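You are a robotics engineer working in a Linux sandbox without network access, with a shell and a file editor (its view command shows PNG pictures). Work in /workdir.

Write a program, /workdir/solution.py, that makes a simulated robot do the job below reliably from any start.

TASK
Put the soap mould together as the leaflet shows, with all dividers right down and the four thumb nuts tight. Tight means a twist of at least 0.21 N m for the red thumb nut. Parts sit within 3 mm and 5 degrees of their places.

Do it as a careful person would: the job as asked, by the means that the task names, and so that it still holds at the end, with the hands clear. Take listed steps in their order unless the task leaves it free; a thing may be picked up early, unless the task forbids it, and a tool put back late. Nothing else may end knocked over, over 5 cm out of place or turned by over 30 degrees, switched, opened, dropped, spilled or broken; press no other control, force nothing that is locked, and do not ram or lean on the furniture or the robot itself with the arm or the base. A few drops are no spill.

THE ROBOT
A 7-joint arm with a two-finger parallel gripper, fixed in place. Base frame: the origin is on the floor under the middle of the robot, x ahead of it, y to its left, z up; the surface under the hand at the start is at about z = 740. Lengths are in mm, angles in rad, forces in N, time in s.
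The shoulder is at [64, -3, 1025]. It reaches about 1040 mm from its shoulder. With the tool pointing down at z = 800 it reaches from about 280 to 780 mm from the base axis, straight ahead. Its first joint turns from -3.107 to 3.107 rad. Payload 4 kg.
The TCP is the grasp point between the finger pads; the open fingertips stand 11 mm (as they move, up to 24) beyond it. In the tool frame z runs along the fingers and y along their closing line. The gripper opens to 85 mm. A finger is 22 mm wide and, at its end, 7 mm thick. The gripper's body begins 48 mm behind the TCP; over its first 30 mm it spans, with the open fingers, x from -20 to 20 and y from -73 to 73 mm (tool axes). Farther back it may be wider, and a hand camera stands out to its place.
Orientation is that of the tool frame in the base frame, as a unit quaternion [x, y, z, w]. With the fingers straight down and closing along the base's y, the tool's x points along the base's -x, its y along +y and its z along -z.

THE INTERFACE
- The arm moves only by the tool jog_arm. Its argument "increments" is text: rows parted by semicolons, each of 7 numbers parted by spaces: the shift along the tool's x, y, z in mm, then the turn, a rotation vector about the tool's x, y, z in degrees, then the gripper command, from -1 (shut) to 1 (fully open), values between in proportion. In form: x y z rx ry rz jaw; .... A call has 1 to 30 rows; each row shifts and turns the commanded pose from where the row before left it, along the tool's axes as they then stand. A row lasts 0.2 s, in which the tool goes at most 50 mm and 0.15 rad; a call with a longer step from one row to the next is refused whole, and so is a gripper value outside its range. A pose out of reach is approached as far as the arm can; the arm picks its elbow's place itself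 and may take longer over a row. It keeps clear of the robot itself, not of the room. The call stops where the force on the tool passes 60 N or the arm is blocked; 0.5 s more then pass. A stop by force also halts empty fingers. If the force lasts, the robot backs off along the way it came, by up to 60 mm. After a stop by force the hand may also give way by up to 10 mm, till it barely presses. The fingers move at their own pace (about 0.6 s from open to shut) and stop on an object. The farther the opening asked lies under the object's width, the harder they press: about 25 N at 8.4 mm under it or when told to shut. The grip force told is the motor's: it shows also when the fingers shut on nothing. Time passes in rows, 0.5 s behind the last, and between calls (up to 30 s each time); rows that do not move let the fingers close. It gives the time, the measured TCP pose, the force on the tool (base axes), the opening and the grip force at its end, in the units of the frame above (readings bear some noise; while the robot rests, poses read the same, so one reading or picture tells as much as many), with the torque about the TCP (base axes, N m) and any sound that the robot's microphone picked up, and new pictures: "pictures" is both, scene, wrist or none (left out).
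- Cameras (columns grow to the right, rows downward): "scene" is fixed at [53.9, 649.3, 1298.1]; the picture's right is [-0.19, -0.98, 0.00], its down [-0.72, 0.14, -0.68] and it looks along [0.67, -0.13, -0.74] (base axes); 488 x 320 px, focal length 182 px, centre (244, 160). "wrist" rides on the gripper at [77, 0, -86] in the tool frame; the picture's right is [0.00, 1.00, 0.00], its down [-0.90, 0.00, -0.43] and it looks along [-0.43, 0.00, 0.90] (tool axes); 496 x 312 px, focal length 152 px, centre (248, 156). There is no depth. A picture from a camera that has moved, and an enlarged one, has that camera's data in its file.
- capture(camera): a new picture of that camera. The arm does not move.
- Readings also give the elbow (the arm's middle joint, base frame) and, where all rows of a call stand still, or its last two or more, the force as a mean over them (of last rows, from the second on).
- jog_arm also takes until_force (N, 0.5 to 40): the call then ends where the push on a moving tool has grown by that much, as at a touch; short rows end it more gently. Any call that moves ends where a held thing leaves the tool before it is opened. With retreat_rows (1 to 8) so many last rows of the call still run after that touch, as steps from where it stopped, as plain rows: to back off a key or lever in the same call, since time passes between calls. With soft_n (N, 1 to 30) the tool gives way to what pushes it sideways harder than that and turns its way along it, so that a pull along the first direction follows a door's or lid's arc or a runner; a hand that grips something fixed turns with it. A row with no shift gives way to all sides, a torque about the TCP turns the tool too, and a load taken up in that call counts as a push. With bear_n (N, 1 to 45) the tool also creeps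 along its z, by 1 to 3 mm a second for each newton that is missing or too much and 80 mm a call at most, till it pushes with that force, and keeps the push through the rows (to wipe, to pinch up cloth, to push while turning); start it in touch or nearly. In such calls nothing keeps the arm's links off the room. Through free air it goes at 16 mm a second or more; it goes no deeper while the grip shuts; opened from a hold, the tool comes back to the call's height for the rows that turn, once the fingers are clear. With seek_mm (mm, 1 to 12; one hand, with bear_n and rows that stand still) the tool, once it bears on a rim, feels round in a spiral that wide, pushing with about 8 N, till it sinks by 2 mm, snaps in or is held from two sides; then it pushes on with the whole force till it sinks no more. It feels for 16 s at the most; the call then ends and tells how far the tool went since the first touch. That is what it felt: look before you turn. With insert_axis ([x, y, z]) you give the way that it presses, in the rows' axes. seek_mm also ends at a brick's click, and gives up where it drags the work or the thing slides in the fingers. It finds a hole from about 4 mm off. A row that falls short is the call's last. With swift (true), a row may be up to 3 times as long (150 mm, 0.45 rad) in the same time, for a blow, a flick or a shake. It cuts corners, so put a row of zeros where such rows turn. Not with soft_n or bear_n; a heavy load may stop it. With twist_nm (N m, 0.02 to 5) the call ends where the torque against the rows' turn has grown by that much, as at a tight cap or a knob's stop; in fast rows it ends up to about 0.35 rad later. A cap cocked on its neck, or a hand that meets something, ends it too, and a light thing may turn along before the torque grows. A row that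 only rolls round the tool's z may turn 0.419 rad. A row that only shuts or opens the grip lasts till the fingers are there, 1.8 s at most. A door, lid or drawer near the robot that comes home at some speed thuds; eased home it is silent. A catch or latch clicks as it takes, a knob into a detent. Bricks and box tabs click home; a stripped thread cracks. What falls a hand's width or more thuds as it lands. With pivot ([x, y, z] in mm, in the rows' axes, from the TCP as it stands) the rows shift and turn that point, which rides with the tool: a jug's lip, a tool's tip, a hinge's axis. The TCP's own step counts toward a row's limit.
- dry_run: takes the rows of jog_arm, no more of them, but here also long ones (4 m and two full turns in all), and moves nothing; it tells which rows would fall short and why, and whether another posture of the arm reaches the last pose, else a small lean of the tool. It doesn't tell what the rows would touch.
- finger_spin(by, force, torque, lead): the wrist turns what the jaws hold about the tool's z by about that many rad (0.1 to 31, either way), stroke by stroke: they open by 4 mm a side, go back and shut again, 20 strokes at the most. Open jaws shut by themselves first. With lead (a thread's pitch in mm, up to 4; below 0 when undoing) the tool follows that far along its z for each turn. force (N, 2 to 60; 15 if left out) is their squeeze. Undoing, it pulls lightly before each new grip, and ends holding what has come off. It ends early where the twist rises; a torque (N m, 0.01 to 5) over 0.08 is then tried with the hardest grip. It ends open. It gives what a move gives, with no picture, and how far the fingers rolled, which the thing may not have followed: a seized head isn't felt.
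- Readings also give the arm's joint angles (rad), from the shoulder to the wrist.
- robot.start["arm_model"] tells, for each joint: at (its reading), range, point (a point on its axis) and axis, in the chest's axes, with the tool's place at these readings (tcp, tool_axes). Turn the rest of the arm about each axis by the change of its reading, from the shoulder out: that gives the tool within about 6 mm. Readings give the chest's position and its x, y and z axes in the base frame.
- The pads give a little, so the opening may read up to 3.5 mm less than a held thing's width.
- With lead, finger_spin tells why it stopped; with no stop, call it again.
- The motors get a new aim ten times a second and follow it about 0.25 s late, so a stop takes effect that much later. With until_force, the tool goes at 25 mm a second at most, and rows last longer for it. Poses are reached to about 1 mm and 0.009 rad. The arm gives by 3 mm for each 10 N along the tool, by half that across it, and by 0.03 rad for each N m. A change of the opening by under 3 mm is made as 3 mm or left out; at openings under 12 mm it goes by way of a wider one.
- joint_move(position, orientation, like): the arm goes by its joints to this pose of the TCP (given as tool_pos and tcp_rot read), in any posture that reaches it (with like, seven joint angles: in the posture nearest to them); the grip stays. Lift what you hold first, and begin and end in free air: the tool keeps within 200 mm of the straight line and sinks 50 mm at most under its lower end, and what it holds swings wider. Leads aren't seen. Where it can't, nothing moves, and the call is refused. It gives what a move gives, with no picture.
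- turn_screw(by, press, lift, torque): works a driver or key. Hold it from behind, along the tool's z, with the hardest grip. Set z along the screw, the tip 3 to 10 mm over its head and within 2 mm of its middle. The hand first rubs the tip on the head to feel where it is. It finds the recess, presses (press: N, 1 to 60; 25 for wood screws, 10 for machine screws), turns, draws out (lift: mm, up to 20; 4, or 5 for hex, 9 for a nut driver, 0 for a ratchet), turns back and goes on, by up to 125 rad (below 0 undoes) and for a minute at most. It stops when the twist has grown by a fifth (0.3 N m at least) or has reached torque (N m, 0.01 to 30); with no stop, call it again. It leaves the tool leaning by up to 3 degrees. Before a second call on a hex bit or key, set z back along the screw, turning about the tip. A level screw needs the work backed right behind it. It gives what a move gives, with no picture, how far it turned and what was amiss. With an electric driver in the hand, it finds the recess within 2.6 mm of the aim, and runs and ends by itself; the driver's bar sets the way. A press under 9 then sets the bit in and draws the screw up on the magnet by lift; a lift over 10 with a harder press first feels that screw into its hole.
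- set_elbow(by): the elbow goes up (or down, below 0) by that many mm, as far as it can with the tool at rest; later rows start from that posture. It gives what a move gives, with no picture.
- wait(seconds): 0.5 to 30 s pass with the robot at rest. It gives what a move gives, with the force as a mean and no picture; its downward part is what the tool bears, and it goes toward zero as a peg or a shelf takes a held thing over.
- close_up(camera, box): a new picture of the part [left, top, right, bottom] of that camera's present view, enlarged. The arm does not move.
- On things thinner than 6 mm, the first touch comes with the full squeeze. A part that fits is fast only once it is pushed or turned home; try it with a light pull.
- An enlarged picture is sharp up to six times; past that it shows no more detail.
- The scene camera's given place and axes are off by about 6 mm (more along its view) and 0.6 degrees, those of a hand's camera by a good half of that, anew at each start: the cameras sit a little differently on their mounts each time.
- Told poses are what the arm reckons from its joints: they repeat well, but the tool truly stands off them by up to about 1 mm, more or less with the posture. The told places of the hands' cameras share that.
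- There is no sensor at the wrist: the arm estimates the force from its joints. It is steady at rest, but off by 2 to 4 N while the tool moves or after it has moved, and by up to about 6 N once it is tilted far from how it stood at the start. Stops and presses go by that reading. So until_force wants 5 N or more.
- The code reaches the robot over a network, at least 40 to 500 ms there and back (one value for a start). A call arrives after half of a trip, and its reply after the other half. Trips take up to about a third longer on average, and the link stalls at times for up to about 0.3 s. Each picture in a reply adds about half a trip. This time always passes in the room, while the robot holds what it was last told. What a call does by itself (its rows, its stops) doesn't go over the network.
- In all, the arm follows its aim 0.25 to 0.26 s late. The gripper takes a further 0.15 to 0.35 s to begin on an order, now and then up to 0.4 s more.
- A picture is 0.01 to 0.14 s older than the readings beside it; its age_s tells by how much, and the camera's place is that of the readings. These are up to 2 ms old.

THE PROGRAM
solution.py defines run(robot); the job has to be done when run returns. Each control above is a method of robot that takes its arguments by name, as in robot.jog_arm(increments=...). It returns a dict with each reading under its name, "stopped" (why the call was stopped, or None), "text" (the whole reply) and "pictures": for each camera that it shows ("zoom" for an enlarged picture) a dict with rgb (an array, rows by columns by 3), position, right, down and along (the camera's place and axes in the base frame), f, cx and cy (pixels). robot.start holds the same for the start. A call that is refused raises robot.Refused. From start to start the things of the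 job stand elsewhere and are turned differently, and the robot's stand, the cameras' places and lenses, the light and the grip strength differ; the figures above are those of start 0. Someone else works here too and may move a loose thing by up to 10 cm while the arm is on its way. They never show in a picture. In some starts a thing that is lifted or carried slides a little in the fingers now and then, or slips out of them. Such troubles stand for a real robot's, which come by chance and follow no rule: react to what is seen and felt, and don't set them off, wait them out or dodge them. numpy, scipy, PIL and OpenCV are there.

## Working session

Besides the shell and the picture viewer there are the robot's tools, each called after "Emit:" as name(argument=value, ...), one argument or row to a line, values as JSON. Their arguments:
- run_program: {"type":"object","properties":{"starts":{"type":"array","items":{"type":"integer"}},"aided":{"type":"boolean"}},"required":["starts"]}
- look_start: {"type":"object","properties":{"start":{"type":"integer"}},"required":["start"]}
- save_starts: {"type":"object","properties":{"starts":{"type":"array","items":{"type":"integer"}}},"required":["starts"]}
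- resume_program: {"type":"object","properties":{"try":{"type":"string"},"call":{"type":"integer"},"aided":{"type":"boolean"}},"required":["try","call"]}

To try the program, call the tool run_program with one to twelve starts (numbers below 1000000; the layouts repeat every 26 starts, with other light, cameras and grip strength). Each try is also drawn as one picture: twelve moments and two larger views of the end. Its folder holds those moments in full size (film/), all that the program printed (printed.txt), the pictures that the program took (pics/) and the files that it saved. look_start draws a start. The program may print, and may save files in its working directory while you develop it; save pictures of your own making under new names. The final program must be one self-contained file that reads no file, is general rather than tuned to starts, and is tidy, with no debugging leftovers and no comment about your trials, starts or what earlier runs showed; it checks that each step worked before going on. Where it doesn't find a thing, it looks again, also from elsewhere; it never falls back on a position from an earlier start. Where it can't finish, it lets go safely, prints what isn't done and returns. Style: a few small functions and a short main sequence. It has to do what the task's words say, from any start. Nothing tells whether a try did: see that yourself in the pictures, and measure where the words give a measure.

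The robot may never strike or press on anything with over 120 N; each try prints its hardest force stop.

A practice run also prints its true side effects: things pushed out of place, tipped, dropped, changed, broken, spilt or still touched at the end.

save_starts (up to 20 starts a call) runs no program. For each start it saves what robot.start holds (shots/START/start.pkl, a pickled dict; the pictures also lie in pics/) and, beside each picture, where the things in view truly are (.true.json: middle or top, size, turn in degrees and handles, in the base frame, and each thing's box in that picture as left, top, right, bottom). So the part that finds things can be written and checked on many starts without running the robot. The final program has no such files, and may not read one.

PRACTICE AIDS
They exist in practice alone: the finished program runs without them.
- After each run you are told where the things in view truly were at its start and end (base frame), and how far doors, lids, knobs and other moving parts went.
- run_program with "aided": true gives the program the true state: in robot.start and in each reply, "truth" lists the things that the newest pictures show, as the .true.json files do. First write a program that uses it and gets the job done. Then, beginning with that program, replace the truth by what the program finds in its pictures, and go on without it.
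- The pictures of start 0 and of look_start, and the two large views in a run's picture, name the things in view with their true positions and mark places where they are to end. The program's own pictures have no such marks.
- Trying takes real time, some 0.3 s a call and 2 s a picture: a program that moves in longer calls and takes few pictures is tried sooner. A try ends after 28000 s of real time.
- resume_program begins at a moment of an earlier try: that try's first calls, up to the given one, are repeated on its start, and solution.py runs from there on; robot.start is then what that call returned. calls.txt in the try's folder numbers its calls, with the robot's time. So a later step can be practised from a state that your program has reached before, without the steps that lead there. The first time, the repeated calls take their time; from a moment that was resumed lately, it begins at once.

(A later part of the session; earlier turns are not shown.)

```bash
cd /workdir; ls; wc -l src/* dev/*.py; cat dev/mk.sh; cat dev/opt.py
```

```text
__pycache__
dev
lay.png
layouts.py
pics
runs
scene_all.png
shots
solution.py
src
start0
v1.png
v2.png
wrist_all.png
    83 src/10_geom.py
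   142 src/20_shapes.py
   158 src/30_arm.py
   115 src/40_camera.py
   145 src/50_fit.py
   123 src/60_find.py
   188 src/70_bench.py
    90 src/75_plan.py
   265 src/80_work.py
    27 src/90_main.py
    15 dev/aided.py
    40 dev/base0.py
    31 dev/collect.py
    11 dev/crop.py
    39 dev/data.py
   129 dev/debug.py
    37 dev/drop.py
     6 dev/ed.py
    44 dev/exp1.py
    51 dev/fit0.py
    30 dev/h1.py
    38 dev/h2.py
     9 dev/h3.py
    14 dev/h4.py
    14 dev/h5.py
    19 dev/h6.py
     1 dev/opt.py
    12 dev/r1.py
    31 dev/reach0.py
    16 dev/reach1.py
    21 dev/rectify0.py
    32 dev/showfit.py
    15 dev/strips.py
    12 dev/t1.py
     9 dev/t2.py
     8 dev/t3.py
    25 dev/t4.py
    12 dev/t5.py
     7 dev/t6.py
    24 dev/t7.py
    28 dev/t8.py
  2116 total
#!/bin/bash
cd /workdir; out=""
for f in src/*.py "$@"; do cat $f; echo; echo; done | python -c "import sys;print(sys.stdin.read().rstrip())" > solution.py
python -m py_compile solution.py
LAST=2;RESUME='/workdir/runs/022_start33/state180.pkl'
```

```bash
cd /workdir; cat src/10_geom.py src/20_shapes.py src/30_arm.py
```

```text
"""Assembles the soap mould: long walls, short walls, white and blue dividers, clamp bars, thumb nuts.

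Poses are 4 x 4 matrices in the base frame (mm). A part's frame lies in the middle of its top face,
x along its length and z up; a wall's grooves are on its +y side.
"""
import itertools
from collections import namedtuple
from functools import cached_property

import cv2
import numpy as np
from scipy.ndimage import gaussian_filter1d
from scipy.spatial.transform import Rotation

DEG = np.pi / 180


class Trouble(Exception):
    """A step did not work out."""


# ---------------------------------------------------------------- poses

def shift(x=0.0, y=0.0, z=0.0):
    pose = np.eye(4)
    pose[:3, 3] = x, y, z
    return pose


def turn(x=0.0, y=0.0, z=0.0):
    pose = np.eye(4)
    pose[:3, :3] = Rotation.from_rotvec([x, y, z]).as_matrix()
    return pose


def twist(six):
    return shift(*six[:3]) @ turn(*six[3:])


def gap(a, b):
    """Shift and rotation vector that lead from pose a to pose b, in a's axes."""
    step = inv(a) @ b
    return np.r_[step[:3, 3], Rotation.from_matrix(step[:3, :3]).as_rotvec()]


def blend(a, b, share):
    return a @ twist(gap(a, b) * share)


def apply(pose, points):
    return np.asarray(points, float) @ pose[:3, :3].T + pose[:3, 3]


def heading(pose):
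    return np.arctan2(pose[1, 0], pose[0, 0])


def tilt(tool):
    """How far a tool pose is from pointing straight down."""
    return np.arccos(np.clip(-tool[2, 2], -1, 1))


def unit(vectors):
    return vectors / np.maximum(norm(vectors, axis=-1, keepdims=True), 1e-9)


def corner_angle(a, b, opposite):
    """The angle between two sides of a triangle."""
    return np.arccos(np.clip((a * a + b * b - opposite * opposite) / (2 * a * b), -1, 1))


def wrap(angle):
    return (angle + np.pi) % (2 * np.pi) - np.pi


def raised(pose, height):
    return shift(z=height) @ pose


inv, norm = np.linalg.inv, np.linalg.norm
DOWN = turn(x=np.pi)
HALF_TURN, QUARTER_TURN = turn(z=np.pi), turn(z=np.pi / 2)

# ---------------------------------------------------------------- the parts

def box(x, y, z):
    """The lower and the upper corner of a box, from its range along each axis."""
    return np.sort(np.array([x, y, z], float).T, axis=0)


def within(points, boxes):
    points, boxes = np.asarray(points)[..., None, :], np.reshape(boxes, (-1, 2, 3))
    return ((points > boxes[:, 0]) & (points < boxes[:, 1])).all(-1).any(-1)


class Shape:
    """A solid made of boxes, and points on its edges: place, direction, the two faces' normals, and rounding."""

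    def __init__(self, name, size, colour):
        self.name, self.size, self.colour = name, np.array(size, float), colour
        self.bounds = box((-size[0] / 2, size[0] / 2), (-size[1] / 2, size[1] / 2), (-size[2], 0))
        self.boxes, self.edges, self.rounding = np.zeros((0, 2, 3)), np.zeros((0, 5, 3)), 0.0

    def line(self, start, end, faces=((0, 0, 1), (0, 0, 1)), rounding=0.0):
        start, end = np.array(start, float), np.array(end, float)
        length = norm(end - start)
        count = int(2 * np.sqrt(length / 4)) + 1
        for share in (np.arange(count) + 0.5) / count:
            place = start + (end - start) * (1.2 + share * (length - 2.4)) / length
            self.edges = np.r_[self.edges, [[place, (end - start) / length, *faces, [rounding] * 3]]]

    def block(self, cuts=(), rounding=0.0):
        self.rounding = rounding
        corners = np.clip(np.vstack([self.bounds, *cuts]), *self.bounds)
        marks = [np.unique(column) for column in corners.T]
        for cell in itertools.product(*[zip(column, column[1:]) for column in marks]):
            if not within(box(*cell).mean(0), cuts):
                self.boxes = np.r_[self.boxes, [box(*cell)]]
        for cell, axis, signs in itertools.product(self.boxes, range(3), itertools.product((-1, 1), repeat=2)):
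            along, *faces = np.roll(np.eye(3), -axis, 0) * np.c_[[1, *signs]]
            half = (cell[1] - cell[0]) / 2
            middle = cell.mean(0) + sum(faces) * half
            if not within(middle + 0.1 * np.array([faces[0] - faces[1], faces[1] - faces[0]]), self.boxes).any():
                self.line(middle - along * half, middle + along * half, faces, rounding)
        return self

    def rings(self, centres, radius, count=12):
        """The rims of round holes or hubs, on the top face and on the bottom face."""
        for (x, y), angle, side in itertools.product(centres, np.arange(count) * 2 * np.pi / count, (1, -1)):
            out, up = np.array([np.cos(angle), np.sin(angle), 0]), [0, 0, side]
            place = [x, y, self.size[2] * (side - 1) / 2] + out * radius
            self.edges = np.r_[self.edges, [[place, np.cross(up, out), up, up, [0] * 3]]]
        return self

    def rods(self, centres, radius, heights):
        for x, y in centres:
            for side in (-1, 1):
                self.line((x, y, heights[0]), (x, y, heights[1]), np.zeros((2, 3)), side * radius)
            stout = 0.7 * radius
            self.boxes = np.r_[self.boxes, [box((x - stout, x + stout), (y - stout, y + stout), heights)]]
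        return self

    def patch(self, x, y):
        corners = [(x, y, 0), (-x, y, 0), (-x, -y, 0), (x, -y, 0)]
        for start, end in zip(corners, corners[1:] + corners[:1]):
            self.line(start, end)
        return self


def slots(places, width, y=(-99, 99), z=(-99, 99)):
    return [box((x - width / 2, x + width / 2), y, z) for x in places]


POSTS = [(x, y) for x in (-112, 112) for y in (-76.5, 76.5)]
POST_HEIGHT = 76
BOARD = Shape("board", (280, 200, 20), "white").block(rounding=1.5).patch(90, 67.5).rods(POSTS, 3, (0, POST_HEIGHT - 2))
LONG_WALL = Shape("long wall", (260, 18, 50), "wood").block(
    slots((-96, 96), 13.2, y=(4, 9)) + slots((-30, 30), 5.2, y=(4, 9)), 0.5).rings([(-112, 0), (112, 0)], 3.8)
SHORT_WALL = Shape("short wall", (142, 12, 50), "wood").block(slots((-22.5, 22.5), 5.2, y=(2, 6)), 0.5)
WHITE = Shape("white divider", (186, 4, 48), "white").block(slots((-30, 30), 5.2, z=(-24, 0)), 0.3)
BLUE = Shape("blue divider", (142, 4, 48), "blue").block(slots((-22.5, 22.5), 5.2, z=(-48, -24)), 0.3)
BAR = Shape("clamp bar", (184, 36, 12), "metal").block(rounding=0.5).rings([(-76.5, 0), (76.5, 0)], 4)
NUT = Shape("thumb nut", (28, 28, 16), "red").rings([(0, 0)], 13.6, 24).rings([(0, 0)], 3.3).rods([(0, 0)], 14, (-16, 0))
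HOLDER = Shape("holder", (150, 120, 22), "wood").block(slots((-57, -19, 19, 57), 6, z=(-14, 0)))
STANDING = {LONG_WALL: 50, SHORT_WALL: 50, BLUE: 56, WHITE: 56, BAR: 12, NUT: 16}  # tops above the table as laid out
SEATS = ([(LONG_WALL, side @ shift(0, -76.5, 50)) for side in (np.eye(4), HALF_TURN)]
         + [(SHORT_WALL, side @ shift(96, 0, 50) @ QUARTER_TURN) for side in (np.eye(4), HALF_TURN)]
         + [(WHITE, side @ shift(0, 22.5, 48)) for side in (np.eye(4), HALF_TURN)]
         + [(BLUE, side @ shift(30, 0, 48) @ QUARTER_TURN) for side in (np.eye(4), HALF_TURN)]
         + [(BAR, side @ shift(112, 0, 62) @ QUARTER_TURN) for side in (np.eye(4), HALF_TURN)]
         + [(NUT, shift(*POSTS[corner], 78)) for corner in (0, 3, 1, 2)])


def symmetries(shape):
    """The turns that leave a part as it was."""
    over = shift(z=-shape.size[2]) @ turn(y=np.pi)
    if "wall" in shape.name:
        return [np.eye(4), over]
    spins = [turn(z=angle * DEG) for angle in range(0, 360, 15 if shape is NUT else 180)]
    return spins + [spin @ over for spin in spins if "divider" not in shape.name]


def hand_boxes(opening):
    """Boxes round the camera, the body, the fingers and their links, in the tool frame."""
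    tip, pad = fingertip(opening), opening / 2
    boxes = [box((20, 100), (-35, 35), (-115, -70)), box((-45, 45), (-60, 60), (-300, -78)),
             box((-20, 20), (-73, 73), (-78, -56))]
    for side in (-1, 1):
        boxes += [box((-11, 11), (side * pad, side * (pad + 8)), (tip - 15, tip)),
                  box((-11, 11), (side * pad, side * (pad + 14)), (tip - 38, tip - 15)),
                  box((-20, 20), (side * (pad + 1.5), side * (pad + 32)), (-56, tip - 37))]
    return np.array(boxes)


def fingertip(opening):
    return 24.5 - 13.4 * ((opening - 12) / 73) ** 2


class Part:
    def __init__(self, shape, pose):
        self.shape, self.pose = shape, pose

    @property
    def middle(self):
        return apply(self.pose, self.shape.bounds.mean(0))

    @property
    def outline(self):
        return apply(self.pose, self.shape.edges[:, 0])

    @property
    def core(self):
        """Points spread through the inside of the part's bounds."""
        shares = np.array(list(itertools.product(np.linspace(0.1, 0.9, 9), (0.3, 0.7), (0.3, 0.7))))
        return apply(self.pose, self.shape.bounds[0] + shares * self.shape.size)

    def clashes(self, others):
        return any(within(apply(inv(b.pose), a.core), b.shape.boxes).mean() > 0.08
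                   for other in others for a, b in ((self, other), (other, self)))

    def error(self, pose):
        """How far the part's ends are from those of the pose: along it, across it and in height."""
        ends = [[side * self.shape.size[0] / 2, 0, 0] for side in (-1, 1)]
        ends = np.zeros((1, 3)) if self.shape is NUT else ends
        return min((abs(apply(inv(pose) @ self.pose @ same, ends) - ends).max(0) for same in symmetries(self.shape)), key=norm)

# ---------------------------------------------------------------- the arm

ROW_UNITS = np.array([1, 1, 1, DEG, DEG, DEG])


class Arm:
    """Moves the tool to absolute poses. The aim is the pose that the motors are holding, averaged over the readings."""

    def __init__(self, robot):
        self.robot = robot
        self.read(robot.start)
        self.resync()
        self.jaw, self.gripped = 85.0, 0.0
        model = robot.start["arm_model"]
        joints = np.array(model["point"]) + robot.start["chest position"]
        self.shoulder = np.r_[joints[0, :2], joints[1, 2]]
        self.hand_length = norm(joints[5] - robot.start["chest position"] - model["tcp"])
        self.links = fore, upper = norm(joints[5] - joints[3]), norm(joints[3] - joints[1])
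        folded = np.sqrt(upper ** 2 + fore ** 2 + 2 * upper * fore * np.cos(model["range"][3][1]))
        self.span = folded + 8, upper + fore - 3

    def read(self, reply):
        self.reply = reply
        self.pose = shift(*reply["tool_pos"]) @ turn(*Rotation.from_quat(reply["tcp_rot"]).as_rotvec())
        self.width = reply["grip_width"]

    def resync(self):
        self.aim, self.samples = self.pose, 1

    def bearing(self, point):
        return np.arctan2(point[1] - self.shoulder[1], point[0] - self.shoulder[0])

    def wrist(self, pose):
        return pose[:3, 3] - pose[:3, 2] * self.hand_length

    def wrist_angles(self, pose):
        """About the angles that the last three joints have at this tool pose, with the elbow up."""
        ahead = self.wrist(pose) - self.shoulder
        slope = np.arctan2(norm(ahead[:2]), ahead[2]) + corner_angle(norm(ahead), *self.links)
        hand = inv(turn(z=np.arctan2(ahead[1], ahead[0])) @ turn(y=slope)) @ pose @ HALF_TURN
        return np.array([np.arctan2(hand[1, 2], hand[0, 2]), np.arccos(hand[2, 2]), -np.arctan2(hand[2, 1], -hand[2, 0])])

    def in_reach(self, pose, pivot=None):
        """The pose, leant about the pivot as little as brings it into reach."""
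        pivot = pose[:3, 3] if pivot is None else pivot
        hand, back = self.wrist(pose) - pivot, self.shoulder - pivot
        distance = norm(hand - back)
        now, wanted = corner_angle(norm(hand), norm(back), np.array([distance, np.clip(distance, *self.span)]))
        return shift(*pivot) @ turn(*unit(np.cross(back, hand)) * (wanted - now)) @ shift(*-pivot) @ pose

    def send(self, poses, **options):
        """One call with a row for each pose. What a row loses by rounding, the next one makes up for."""
        leg, rows = [self.aim], []
        for pose in poses:
            row = gap(leg[-1], pose) / ROW_UNITS
            row = np.r_[row[:3].round(1), row[3:].round(2)]
            leg.append(leg[-1] @ twist(row * ROW_UNITS))
            rows.append(" ".join(f"{value:.2f}" for value in row) + f" {self.jaw / 42.5 - 1:.4f}")
        self.read(self.robot.jog_arm(increments=";".join(rows), **options))
        self.aim, stopped = leg[-1], self.reply["stopped"]
        if stopped:
            passed = [blend(a, b, share) for a, b in zip(leg, leg[1:]) for share in np.linspace(0, 1, 21)]
            self.aim = min(passed, key=lambda pose: norm(gap(pose, self.pose) * [1, 1, 1, 50, 50, 50]))
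            if "as much as was asked" not in stopped:
                self.resync()
        if self.width < self.gripped - 2.5:
            raise Trouble("the part slipped out of the fingers")
        return stopped

    def follow(self, poses, step=40.0, **options):
        """Goes through the poses in straight lines. Returns whether a force ended the move."""
        path = []
        for start, end in zip([self.aim, *poses], poses):
            six = gap(start, end)
            count = int(max(norm(six[:3]) / step, norm(six[3:]) / 0.13)) + 1
            path += [blend(start, end, (i + 1) / count) for i in range(count)]
        path += [path[-1]] * 2
        stopped = any(self.send(path[first:first + 30], **options) for first in range(0, len(path), 30))
        if norm(gap(self.aim, self.pose)[:3]) > 2.5:
            self.resync()
        elif not stopped and not options:
            self.samples = min(self.samples + 1, 8)
            self.aim = blend(self.aim, self.pose, 1 / self.samples)
        return stopped

    def go(self, *poses, **options):
        """A move through free air."""
        if self.follow(poses, **options):
            raise Trouble("the arm was stopped: " + self.reply["stopped"])

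    def feel(self, *poses, force=7.0, step=3.0):
        """A slow move that ends at a touch. Returns whether it touched."""
        return self.follow(poses, step, until_force=force)

    def grip(self, opening):
        self.jaw = float(np.clip(opening, 0, 85))
        self.read(self.robot.jog_arm(increments=f"0 0 0 0 0 0 {self.jaw / 42.5 - 1:.4f}"))
        self.gripped = 0.0 if opening else self.width

    @property
    def askew(self):
        """Whether the elbow has wandered far round to one side."""
        return abs(self.reply["joint angles"][0] - self.bearing(self.wrist(self.pose))) > 1.2

    def straighten(self):
        """Takes the plain elbow-up posture, with the hand high above the table."""
        bearing = self.bearing(self.pose[:3, 3])
        self.follow(self.route(self.cartesian([400, bearing, 1090, 0, 0, 0, 0]), 1090))
        facing = np.clip(self.reply["joint angles"][6], -2.2, 2.2)
        for radius, height in ((380, 1090), (330, 1150), (450, 1120)):
            home = self.cartesian([radius, bearing, height, facing, 0, 0, 0])
            try:
                self.read(self.robot.joint_move(position=home[:3, 3].tolist(),
                                                orientation=Rotation.from_matrix(home[:3, :3]).as_quat().tolist(),
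                                                like=[float(bearing), 0.2, 0, 1.5, 0, 1.4, float(facing)]))
                break
            except self.robot.Refused:
                self.read(self.robot.set_elbow(by=150))
        self.resync()

    def spin(self, **options):
        """Turns a nut. Returns why that stopped."""
        self.read(self.robot.finger_spin(**options))
        self.resync()
        self.jaw, self.gripped = self.width, 0.0
        return self.reply["stopped"] or ""

    def polar(self, pose):
        """Radius, bearing, height, heading against the bearing, and lean of a tool pose."""
        bearing = self.bearing(pose[:3, 3])
        axis = np.cross([0, 0, -1], pose[:3, 2])
        lean = axis * np.arctan2(norm(axis), -pose[2, 2]) / max(norm(axis), 1e-9)
        facing = wrap(heading(turn(*-lean) @ pose) - bearing)
        radius = norm(pose[:2, 3] - self.shoulder[:2])
        return np.r_[radius, bearing, pose[2, 3], facing, apply(turn(z=-bearing), lean)]

    def cartesian(self, polar):
        radius, bearing, height, facing = polar[:4]
        place = shift(*self.shoulder[:2]) @ turn(z=bearing) @ shift(radius, 0, height)
        return place @ turn(*polar[4:]) @ turn(z=facing) @ DOWN

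    def route(self, goal, height, radius=np.inf):
        """Poses that rise to the height, swing round the shoulder within the radius and come down at the goal."""
        start, end = self.polar(self.aim), self.polar(goal)
        for polar, roll in ((start, self.reply["joint angles"][6]), (end, self.wrist_angles(goal)[2])):
            polar[3] = roll + wrap(polar[3] - roll)
        corners = [start, start.copy(), start.copy(), end.copy(), end.copy(), end]
        for corner in corners[1:5]:
            corner[2] = max(corner[2], height)
        for corner in corners[2:4]:
            corner[0] = min(corner[0], radius)
        poses = []
        for a, b in zip(corners, corners[1:]):
            count = int(np.ceil(norm((b - a) * [1, max(a[0], b[0]), 1, 280, 280, 280, 280]) / 35))
            poses += [self.in_reach(self.cartesian(a + (b - a) * (i + 1) / count)) for i in range(count)]
        return poses or [goal]
```

```bash
cd /workdir; cat src/40_camera.py src/50_fit.py src/60_find.py
```

```text
# ---------------------------------------------------------------- pictures

COLOURS = {  # ranges of log(red / green), of log(blue / green) and of green
    "wood": box((0.03, 0.33), (-0.6, -0.11), (15, 256)), "blue": box((-0.8, -0.13), (0.07, 0.6), (15, 256)),
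    "red": box((0.3, 2), (-0.4, 0.1), (-1, 256)), "pink": box((0.18, 0.6), (0.02, 0.3), (30, 256)),
    "white": box((-0.1, 0.14), (-0.2, 0.12), (70, 256)), "metal": box((-0.1, 0.14), (-0.17, 0.12), (40, 256))}


def camera_pose(picture):
    pose = shift(*picture["position"])
    axes = np.column_stack([picture["right"], picture["down"], picture["along"]])
    pose[:3, :3] = Rotation.from_matrix(axes).as_matrix()
    return pose


def edge_field(image, clear):
    """For each pixel a vector at twice its gradient's angle, whose length nears 1 for gradients well above clear."""
    image = cv2.GaussianBlur(image, (0, 0), 0.6)
    x, y = cv2.Sobel(image, -1, 1, 0) / 8, cv2.Sobel(image, -1, 0, 1) / 8
    field = np.dstack([(x * x - y * y).sum(2), (2 * x * y).sum(2)])
    return field / (norm(field, axis=2, keepdims=True) + np.float32(clear ** 2))


def sample(image, pixels):
    """The image's values at the pixels."""
    flat = (pixels.reshape(-1, 2) - 0.5).astype(np.float32)
    rows = np.resize(flat, (len(flat) // 256 + 1, 256, 2))
    values = cv2.remap(image, rows, None, cv2.INTER_LINEAR, borderMode=cv2.BORDER_REPLICATE)
    return values.reshape(-1, image.shape[2])[:len(flat)].reshape(*pixels.shape[:-1], image.shape[2])


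def coloured(colours, name):
    red, green, blue = np.moveaxis(np.log(colours + 20.0), -1, 0)
    return within(np.stack([red - green, blue - green, colours[..., 1]], -1), COLOURS[name])


class View:
    """One picture, with the poses of the camera and of the hand that it was taken with."""

    def __init__(self, picture, tool=None, mount=None, opening=0.0):
        self.image = np.asarray(picture["rgb"])
        self.focal, self.centre = picture["f"], np.array([picture["cx"], picture["cy"]])
        self.tool, self.opening = tool, opening
        self.pose = camera_pose(picture) if tool is None else tool @ mount

    def project(self, points):
        local = apply(inv(self.pose), points)
        depth = np.maximum(local[..., 2], 1e-3)
        return self.centre + self.focal * local[..., :2] / depth[..., None], depth

    def contains(self, pixels, margin=2):
        return ((pixels > margin) & (pixels < np.array(self.image.shape[1::-1]) - margin)).all(-1)

    def on_level(self, pixels, height):
        """The points at this height that the pixels show."""
        flat = (pixels - self.centre) / self.focal
        rays = flat @ self.pose[:3, :2].T + self.pose[:3, 2]
        return self.pose[:3, 3] + rays * ((height - self.pose[2, 3]) / np.minimum(rays[..., 2], -0.05))[..., None]

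    def colours(self, pixels):
        return sample(self.image.astype(np.float32), pixels)

    @cached_property
    def edges(self):
        return edge_field(np.log(self.image.astype(np.float32) + 20), 0.03)

    @cached_property
    def broad_edges(self):
        return cv2.GaussianBlur(self.edges, (0, 0), 1.0)

    @cached_property
    def segments(self):
        """The two ends of each straight edge in brightness or in hue."""
        logs = np.log(self.image + 20.0)
        layers = logs.mean(2) * 95 - 280, (logs[..., 0] - logs[..., 2]) * 150 + 128
        found = [cv2.createLineSegmentDetector().detect(np.clip(layer, 0, 255).astype(np.uint8))[0] for layer in layers]
        ends = np.vstack([np.zeros((0, 1, 4))] + [each for each in found if each is not None]).reshape(-1, 2, 2) + 0.5
        return ends[norm(ends[:, 1] - ends[:, 0], axis=1) > 25]


class Camera:
    """The wrist camera. Its mount starts as told and is corrected by calibration."""

    def __init__(self, arm):
        self.arm, self.picture = arm, arm.robot.start["pictures"]["wrist"]
        self.told_mount = self.mount = inv(arm.pose) @ camera_pose(self.picture)
        self.size = np.array(np.shape(self.picture["rgb"])[1::-1])

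    def tile(self, box):
        picture = self.arm.robot.close_up(camera="wrist", box=[int(round(edge)) for edge in box])["pictures"]["zoom"]
        return View(picture, camera_pose(picture) @ inv(self.told_mount), self.mount, self.arm.width)

    def cover(self, low, high, zoom):
        """The boxes of overlapping enlarged pictures that cover this part of the camera's field."""
        overlap = 0.02 * self.size
        size = np.round(self.size / zoom + overlap)
        counts = np.maximum(np.ceil((high - low - overlap) / (size - overlap)), 1).astype(int)
        stride = (high - low - size) / np.maximum(counts - 1, 1)
        corners = [(low + high - size) / 2 + stride * (cell - (counts - 1) / 2) for cell in np.ndindex(*counts)]
        return [np.r_[corner, corner + size] for corner in np.clip(np.round(corners), 0, self.size - size)]

    def centre_column(self):
        """Enlarged pictures of the strip in which a held part shows."""
        return [self.tile(box) for box in self.cover(self.size * [0.5, 0], self.size * [0.5, 1], 3)]

    def shoot(self, points, zoom):
        """Enlarged pictures of those of the points that are in the camera's field."""
        whole = View(self.picture, self.arm.pose, self.mount)
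        pixels = whole.project(points)[0]
        pixels = pixels[whole.contains(pixels)]
        if not len(pixels):
            return []
        boxes = self.cover(np.maximum(pixels.min(0) - 6, 0), np.minimum(pixels.max(0) + 6, self.size), zoom)
        return [self.tile(box) for box in boxes if ((pixels > box[:2]) & (pixels < box[2:])).all(1).sum() >= 3]
# ---------------------------------------------------------------- fitting a part's edges to pictures

def hidden(eye, points, pose, boxes, margin):
    """Which points lie behind one of the boxes, seen from the eye."""
    eye, points = (eye - pose[:3, 3]) @ pose[:3, :3], (points - pose[:3, 3]) @ pose[:3, :3]
    walls = (boxes + np.outer([-1, 1], margin) - eye).T
    times = walls[..., None] / (points - eye + 1e-9).T[:, None, None]
    enter, leave = times.min(1).max(0), times.max(1).min(0)
    return ((enter < leave) & (enter < 1) & (leave > 0)).any(0)


def levers(frame, points, slopes):
    """Turns rates of change with a point's place into rates of change with a twist of the frame."""
    slopes = slopes @ frame[:3, :3]
    return np.concatenate([slopes, np.cross(apply(inv(frame), points)[:, None], slopes)], -1)


class Sight:
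    """The edge points of a part that one view can show, but for those of faces that show as mere slivers."""

    def __init__(self, view, part, others):
        shape, eye = part.shape, view.pose[:3, 3]
        inside = view.contains(view.project(apply(part.pose, shape.edges[:, 0]))[0], 4)
        place, along, first, second, rounding = shape.edges[inside].transpose(1, 0, 2)
        ray = unit(apply(inv(part.pose), eye) - place)
        side, corner = unit(np.cross(along, ray)), first + second
        facing = np.array([(ray * first).sum(1), (ray * second).sum(1)])
        outward = np.where((side * corner).sum(1, keepdims=True) < 0, -side, side)
        seen = place + rounding * (np.where((facing > 0).all(0)[:, None], unit(corner), outward) - corner)
        points = apply(part.pose, seen)
        pixels, depth = view.project(points)
        axes = view.pose[:3, :3].T
        slopes = (view.focal * axes[:2] - (pixels - view.centre)[..., None] * axes[2]) / depth[:, None, None]
        directions = along @ part.pose[:3, :3].T
        forward = unit(np.einsum("nij,nj->ni", slopes, directions))
        across = forward[:, ::-1] * [1, -1]
        beyond = view.project(apply(part.pose, seen - np.array([second, first]) * shape.size))[0]
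        widths = abs(((beyond - pixels) * across).sum(2)) * (facing > 0) * (first != second).any(1)
        keep = (facing.max(0) >= 0) & ~((widths * depth > 0.6 * view.focal) & (widths < 3.5)).any(0)
        keep &= (norm(np.cross(along, ray), axis=1) > 0.25) & (depth > 30)
        screens = [(part.pose, shape.boxes, [-0.05 - 0.6 * shape.rounding] * 3)]
        screens += [(other.pose, other.shape.boxes, [0.5, 0.5, -0.5]) for other in others
                    if other is not part and norm(other.pose[:3, 3] - part.pose[:3, 3]) < 260]
        if view.tool is not None:
            screens.append((view.tool, hand_boxes(view.opening)[2:], [1, -0.5, 0]))
        for screen in screens:
            if keep.any():
                keep[keep] = ~hidden(eye, points[keep], *screen)
        self.view, self.points, self.directions, self.pixels = view, points[keep], directions[keep], pixels[keep]
        self.slopes, self.along, self.across = slopes[keep], forward[keep], across[keep]
        self.scale = view.focal / np.median(depth[keep]) if keep.any() else 0

    def rates(self, frame):
        return np.einsum("ni,nij->nj", self.across, levers(frame, self.points, self.slopes))

    def support(self, frame, twists, blur):
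        """How well the picture's edges agree with the part's after each of the twists."""
        field = cv2.GaussianBlur(self.view.edges, (0, 0), max(0.5, blur * self.scale))
        moved = self.pixels[:, None] - 0.5 + np.einsum("nij,mj->nmi", levers(frame, self.points, self.slopes), twists)
        found = cv2.remap(field, moved.astype(np.float32), None, cv2.INTER_LINEAR)
        x, y = self.across.T[..., None]
        return np.maximum(found[..., 0] * (x * x - y * y) + found[..., 1] * 2 * x * y, 0).sum(0)

    def misses(self, reach):
        """Pixels from each edge point to the nearest clear edge in the picture; nan where there is none."""
        offsets = np.arange(-reach - 3, reach + 3.1, 0.5)
        line = self.pixels[:, None] + self.across[:, None] * offsets[:, None]
        strip = np.array(np.split(self.view.colours(np.vstack([line + self.along[:, None] * step
                                                               for step in (-1.5, 0, 1.5)])), 3))
        strip /= strip.mean((0, 2), keepdims=True) + 20
        slope = norm(gaussian_filter1d(strip.mean(0), 1.6, axis=1, order=1), axis=2) * 2
        skew = gaussian_filter1d(norm(strip[2] - strip[0], axis=2), 1.6, axis=1) / 3
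        before, here, after = slope[:, :-2], slope[:, 1:-1], slope[:, 2:]
        peaks = (here > before) & (here >= after) & (here > 0.012) & (here > 1.3 * skew[:, 1:-1])
        places = offsets[1:-1] + 0.25 * (after - before) / np.maximum(2 * here - before - after, 1e-9)
        merit = np.where(peaks & (abs(places) < reach), np.minimum(here, 0.08) / (1 + (2 * places / reach) ** 2), 0)
        return np.where(merit.any(1), places[np.arange(len(places)), merit.argmax(1)], np.nan)


def sights(views, group, others):
    every = [Sight(view, part, others) for view in views for part in group]
    return [sight for sight in every if len(sight.points) > 2]


def move(group, step):
    """Twists the group's first part and takes the rest along."""
    change = group[0].pose @ twist(step) @ inv(group[0].pose)
    for part in group:
        part.pose = change @ part.pose


def robust_step(rates, misses, spread, offset):
    """The step that best explains the misses, outliers aside, for unknowns with this prior spread about -offset."""
    rates, misses = rates[np.isfinite(misses)] * spread, misses[np.isfinite(misses)]
    step = np.zeros(len(spread))
    for scale in (2, 1, 0.7, 0.5, 0.5):
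        weighted = rates.T / (1 + ((misses - rates @ step) / scale) ** 2)
        step = np.linalg.solve(weighted @ rates + np.eye(len(spread)),
                               weighted @ misses - offset / np.maximum(spread, 1e-9))
    return step * spread


def search(group, views, others, span):
    """Moves the group to the best pose on ever finer grids, within the span of each of its six freedoms."""
    size = np.r_[1, 1, 1, [group[0].shape.size[0] / 3] * 3]
    while (span * size).max() > 1:
        step = max((span * size).max() / 7, 0.3)
        twists = np.array(list(itertools.product(*[np.arange(-count, count + 1) for count in
                                                   np.round(span * size / step)]))) * step / size
        scores = sum(sight.support(group[0].pose, twists, step / 2) for sight in sights(views, group, others))
        if np.any(scores):
            move(group, twists[np.argmax(scores)])
        span = np.minimum(span, 1.2 * step / size)


def fit(group, views, others, span, spread):
    """Fits a rigid group of parts to the views. Returns the share of edges found, in the direction that has least."""
    span, spread = np.array([span, spread]) * [1, 1, 1, DEG, DEG, DEG]
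    search(group, views, others, span)
    start = group[0].pose
    for reach in (3, 2, 1.5):
        seen, frame = sights(views, group, others), group[0].pose
        if not seen:
            return 0.0
        rates = np.vstack([sight.rates(frame) for sight in seen])
        misses = np.concatenate([sight.misses(reach) for sight in seen])
        step = robust_step(rates, misses, spread, gap(start, frame))
        move(group, step)
    good = abs(misses - rates @ step) < 1
    lengthwise = abs(np.vstack([sight.directions for sight in seen]) @ frame[:3, 0]) > 0.7
    return min(good[kind].sum() / (kind.sum() + 2) for kind in (lengthwise, ~lengthwise))


def calibrate(camera, board, views):
    """Corrects the camera's mount, together with the board's pose, from views of the board from all sides."""
    spread = np.r_[4, 4, 4, [0.5 * DEG] * 3, 20, 20, 20, 0, 0, 5 * DEG]
    for reach in (12, 8, 5, 3, 2, 2):
        seen = sights(views, [board], [])
        rates = np.vstack([np.c_[-sight.rates(sight.view.pose), sight.rates(board.pose)] for sight in seen])
        misses = np.concatenate([sight.misses(reach) for sight in seen])
        step = robust_step(rates, misses, spread, np.r_[gap(camera.told_mount, camera.mount), np.zeros(6)])
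        camera.mount, board.pose = camera.mount @ twist(step[:6]), board.pose @ twist(step[6:])
        for view in views:
            view.pose = view.tool @ camera.mount
    return np.mean(abs(misses - rates @ step) < 1)
# ---------------------------------------------------------------- finding parts

def agreement(views, points, directions, faces=None):
    """For each point on an edge, the summed agreement of the views with it, and how many of them see it."""
    total, count = np.zeros((2, *points.shape[:-1]))
    for view in views:
        pixels, depth = view.project(points)
        seen = view.contains(pixels) & (depth > 30)
        if faces is not None and seen.any():
            seen[seen] = (np.einsum("nij,nj->ni", faces[seen], view.pose[:3, 3] - points[seen]) >= 0).any(1)
        if seen.any():
            x, y = unit(view.project(points[seen] + directions[seen])[0] - pixels[seen]).T
            found = sample(view.broad_edges, pixels[seen])
            total[seen] += np.maximum(found[:, 0] * (y * y - x * x) - found[:, 1] * 2 * x * y, 0)
            count[seen] += 1
    return total, count


def rate(views, poses, edges):
    """For each pose how well the views show these edges; those along the part and the others count alike."""
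    turned = np.einsum("mij,nkj->mnki", poses[:, :3, :3], edges[:, :4])
    total, count = agreement(views, turned[:, :, 0] + poses[:, None, :3, 3], turned[:, :, 1], turned[:, :, 2:])
    lengthwise = abs(edges[:, 1, 0]) > 0.7
    return np.mean([total[:, kind].sum(1) / (count[:, kind].sum(1) + kind.sum() / 2)
                    for kind in (lengthwise, ~lengthwise) if kind.any()], 0)


def lines(views, colour, heights):
    """The ends of straight edges in space that have the colour on one side, the clearest first."""
    shares, found = np.linspace(0.05, 0.95, 7), []
    first, last = np.indices((len(heights),) * 2).reshape(2, -1, 1)
    levels = np.round(first + (last - first) * shares).astype(int)
    for view in views:
        ends = view.segments
        pixels = ends[:, :1] + (ends[:, 1:] - ends[:, :1]) * shares[:, None]
        across = unit(ends[:, 1:] - ends[:, :1])[..., ::-1] * [2.5, -2.5]
        keep = coloured(view.colours(np.array([pixels - across, pixels + across])), colour).mean(2).max(0) > 0.55
        points = view.on_level(pixels[keep, :, None], heights)
        directions = np.broadcast_to(unit(points[:, -1:] - points[:, :1]), points.shape)
        elsewhere = [other for other in views if norm(other.pose[:3, 3] - view.pose[:3, 3]) > 20]
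        for line, total, count in zip(points, *agreement(elsewhere, points, directions)):
            scores = total[range(7), levels].sum(1) / (count[range(7), levels].sum(1) + 7)
            start, end = line[0, levels[:, 0]], line[-1, levels[:, -1]]
            length = norm(end - start, axis=1)
            best = np.argmax(scores * (abs(end - start)[:, 2] < 0.7 * length))
            found.append((scores[best] * min(length[best], 120) ** 0.5, start[best], end[best]))
    return [line[1:] for line in sorted(found, key=lambda line: -line[0])]


def box_guesses(shape, views, heights, rolls):
    """Rated poses of a box-like part that has one of its long edges on a line in the pictures."""
    outline, tried = Shape("", shape.size, "").block().edges[::2], []
    for start, end in lines(views, shape.colour, heights):
        length, along = norm(end - start), unit(end - start)
        if len(tried) == 60:
            break
        if length > shape.size[0] + 8 or any((norm(apply(old, [start, end]) * [0.03, 1, 1], axis=1) < 1.8).all() for old in tried):
            continue
        frame = shift(*(start + end) / 2) @ turn(z=np.arctan2(along[1], along[0])) @ turn(y=-np.arcsin(along[2]))
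        tried.append(inv(frame))
        poses = np.array([frame @ turn(x=roll) @ shift(y=side * shape.size[1] / 2) for roll in rolls for side in (-1, 1)])
        stretch = outline[abs(outline[:, 1, 0]) > 0.7].copy()
        stretch[:, 0, 0] *= length / shape.size[0]
        slack = (shape.size[0] - length) / 2 + 6
        for pose in poses[np.argsort(-rate(views, poses, stretch))[:1 + (len(rolls) > 1)]]:
            slid = np.array([pose @ shift(x) for x in np.arange(-slack, slack, 2.0)])
            scores = rate(views, slid, outline)
            yield scores.max(), slid[scores.argmax()]


def blobs(view, colour):
    """The outlines of the patches of a colour."""
    mask = coloured(cv2.GaussianBlur(view.image, (0, 0), 1), colour).astype(np.uint8)
    return [each[:, 0] + 0.5 for each in cv2.findContours(mask, cv2.RETR_EXTERNAL, cv2.CHAIN_APPROX_NONE)[0] if len(each) > 20]


def nut_guesses(shape, views, heights, rolls):
    """Rated poses of a nut at each red patch of about its size."""
    turns = [np.eye(4)] + [turn(z=angle) @ turn(x=np.pi / 2) for angle in np.arange(0, 180, 15) * DEG if len(rolls) > 1]
    for view in views:
        for outline in blobs(view, shape.colour):
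            if 15 < np.ptp(view.on_level(outline, heights[0]), axis=0).max() < 70:
                middles = view.on_level((outline.min(0) + outline.max(0)) / 2, heights - shape.size[2] / 2)
                poses = np.array([shift(*middle) @ each @ shift(z=shape.size[2] / 2) for middle in middles for each in turns])
                scores = rate(views, poses, shape.edges)
                yield scores.max(), poses[scores.argmax()]


def colour_share(part, views, others):
    """How much of the part shows in its own colour."""
    hits = [False]
    for view in views:
        points = part.core
        points = points[within(apply(inv(part.pose), points), part.shape.boxes) | (part.shape is NUT)]
        for other in others:
            points = points[~hidden(view.pose[:3, 3], points, other.pose, other.shape.boxes, [0] * 3)]
        points = points[~hidden(view.pose[:3, 3], points, view.tool, hand_boxes(view.opening)[2:], [0] * 3)]
        pixels = view.project(points)[0]
        hits += list(coloured(view.colours(pixels[view.contains(pixels)]), part.shape.colour))
    return np.mean(hits)


def find(shape, wanted, views, others, heights, rolls=(0,)):
    """Up to so many parts of the shape besides the others, with a top edge at these heights and at these rolls."""
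    level, found, tried = len(rolls) == 1, [], []
    lean, spin = 0 if level else 3, 0 if shape is NUT else 2
    flips = [np.eye(4)] + [HALF_TURN] * ("wall" in shape.name)
    flips += [shift(z=-shape.size[2]) @ DOWN] * ("divider" in shape.name and not level)
    guesses = (nut_guesses if shape is NUT else box_guesses)(shape, views, np.array(heights, float), rolls)
    for score, pose in sorted(guesses, key=lambda guess: -guess[0]):
        guess = Part(shape, pose)
        if len(found) == wanted or len(tried) == wanted + 8:
            break
        if guess.clashes(others + found) or any(norm(guess.middle - old) < 4 for old in tried):
            continue
        tried.append(guess.middle)
        parts = [Part(shape, pose @ flip) for flip in flips]
        qualities = [fit([part], views, others + found, [3, 2, 0, 0, 0, spin / 2], [3, 3, 0.5 + lean, lean, lean, spin]) for part in parts]
        best = parts[np.argmax(qualities)]
        share = colour_share(best, views, others + found)
        if max(qualities) > 0.4 and share > 0.35 and score * max(qualities) > 0.2:
            found.append(best)
    return found
```

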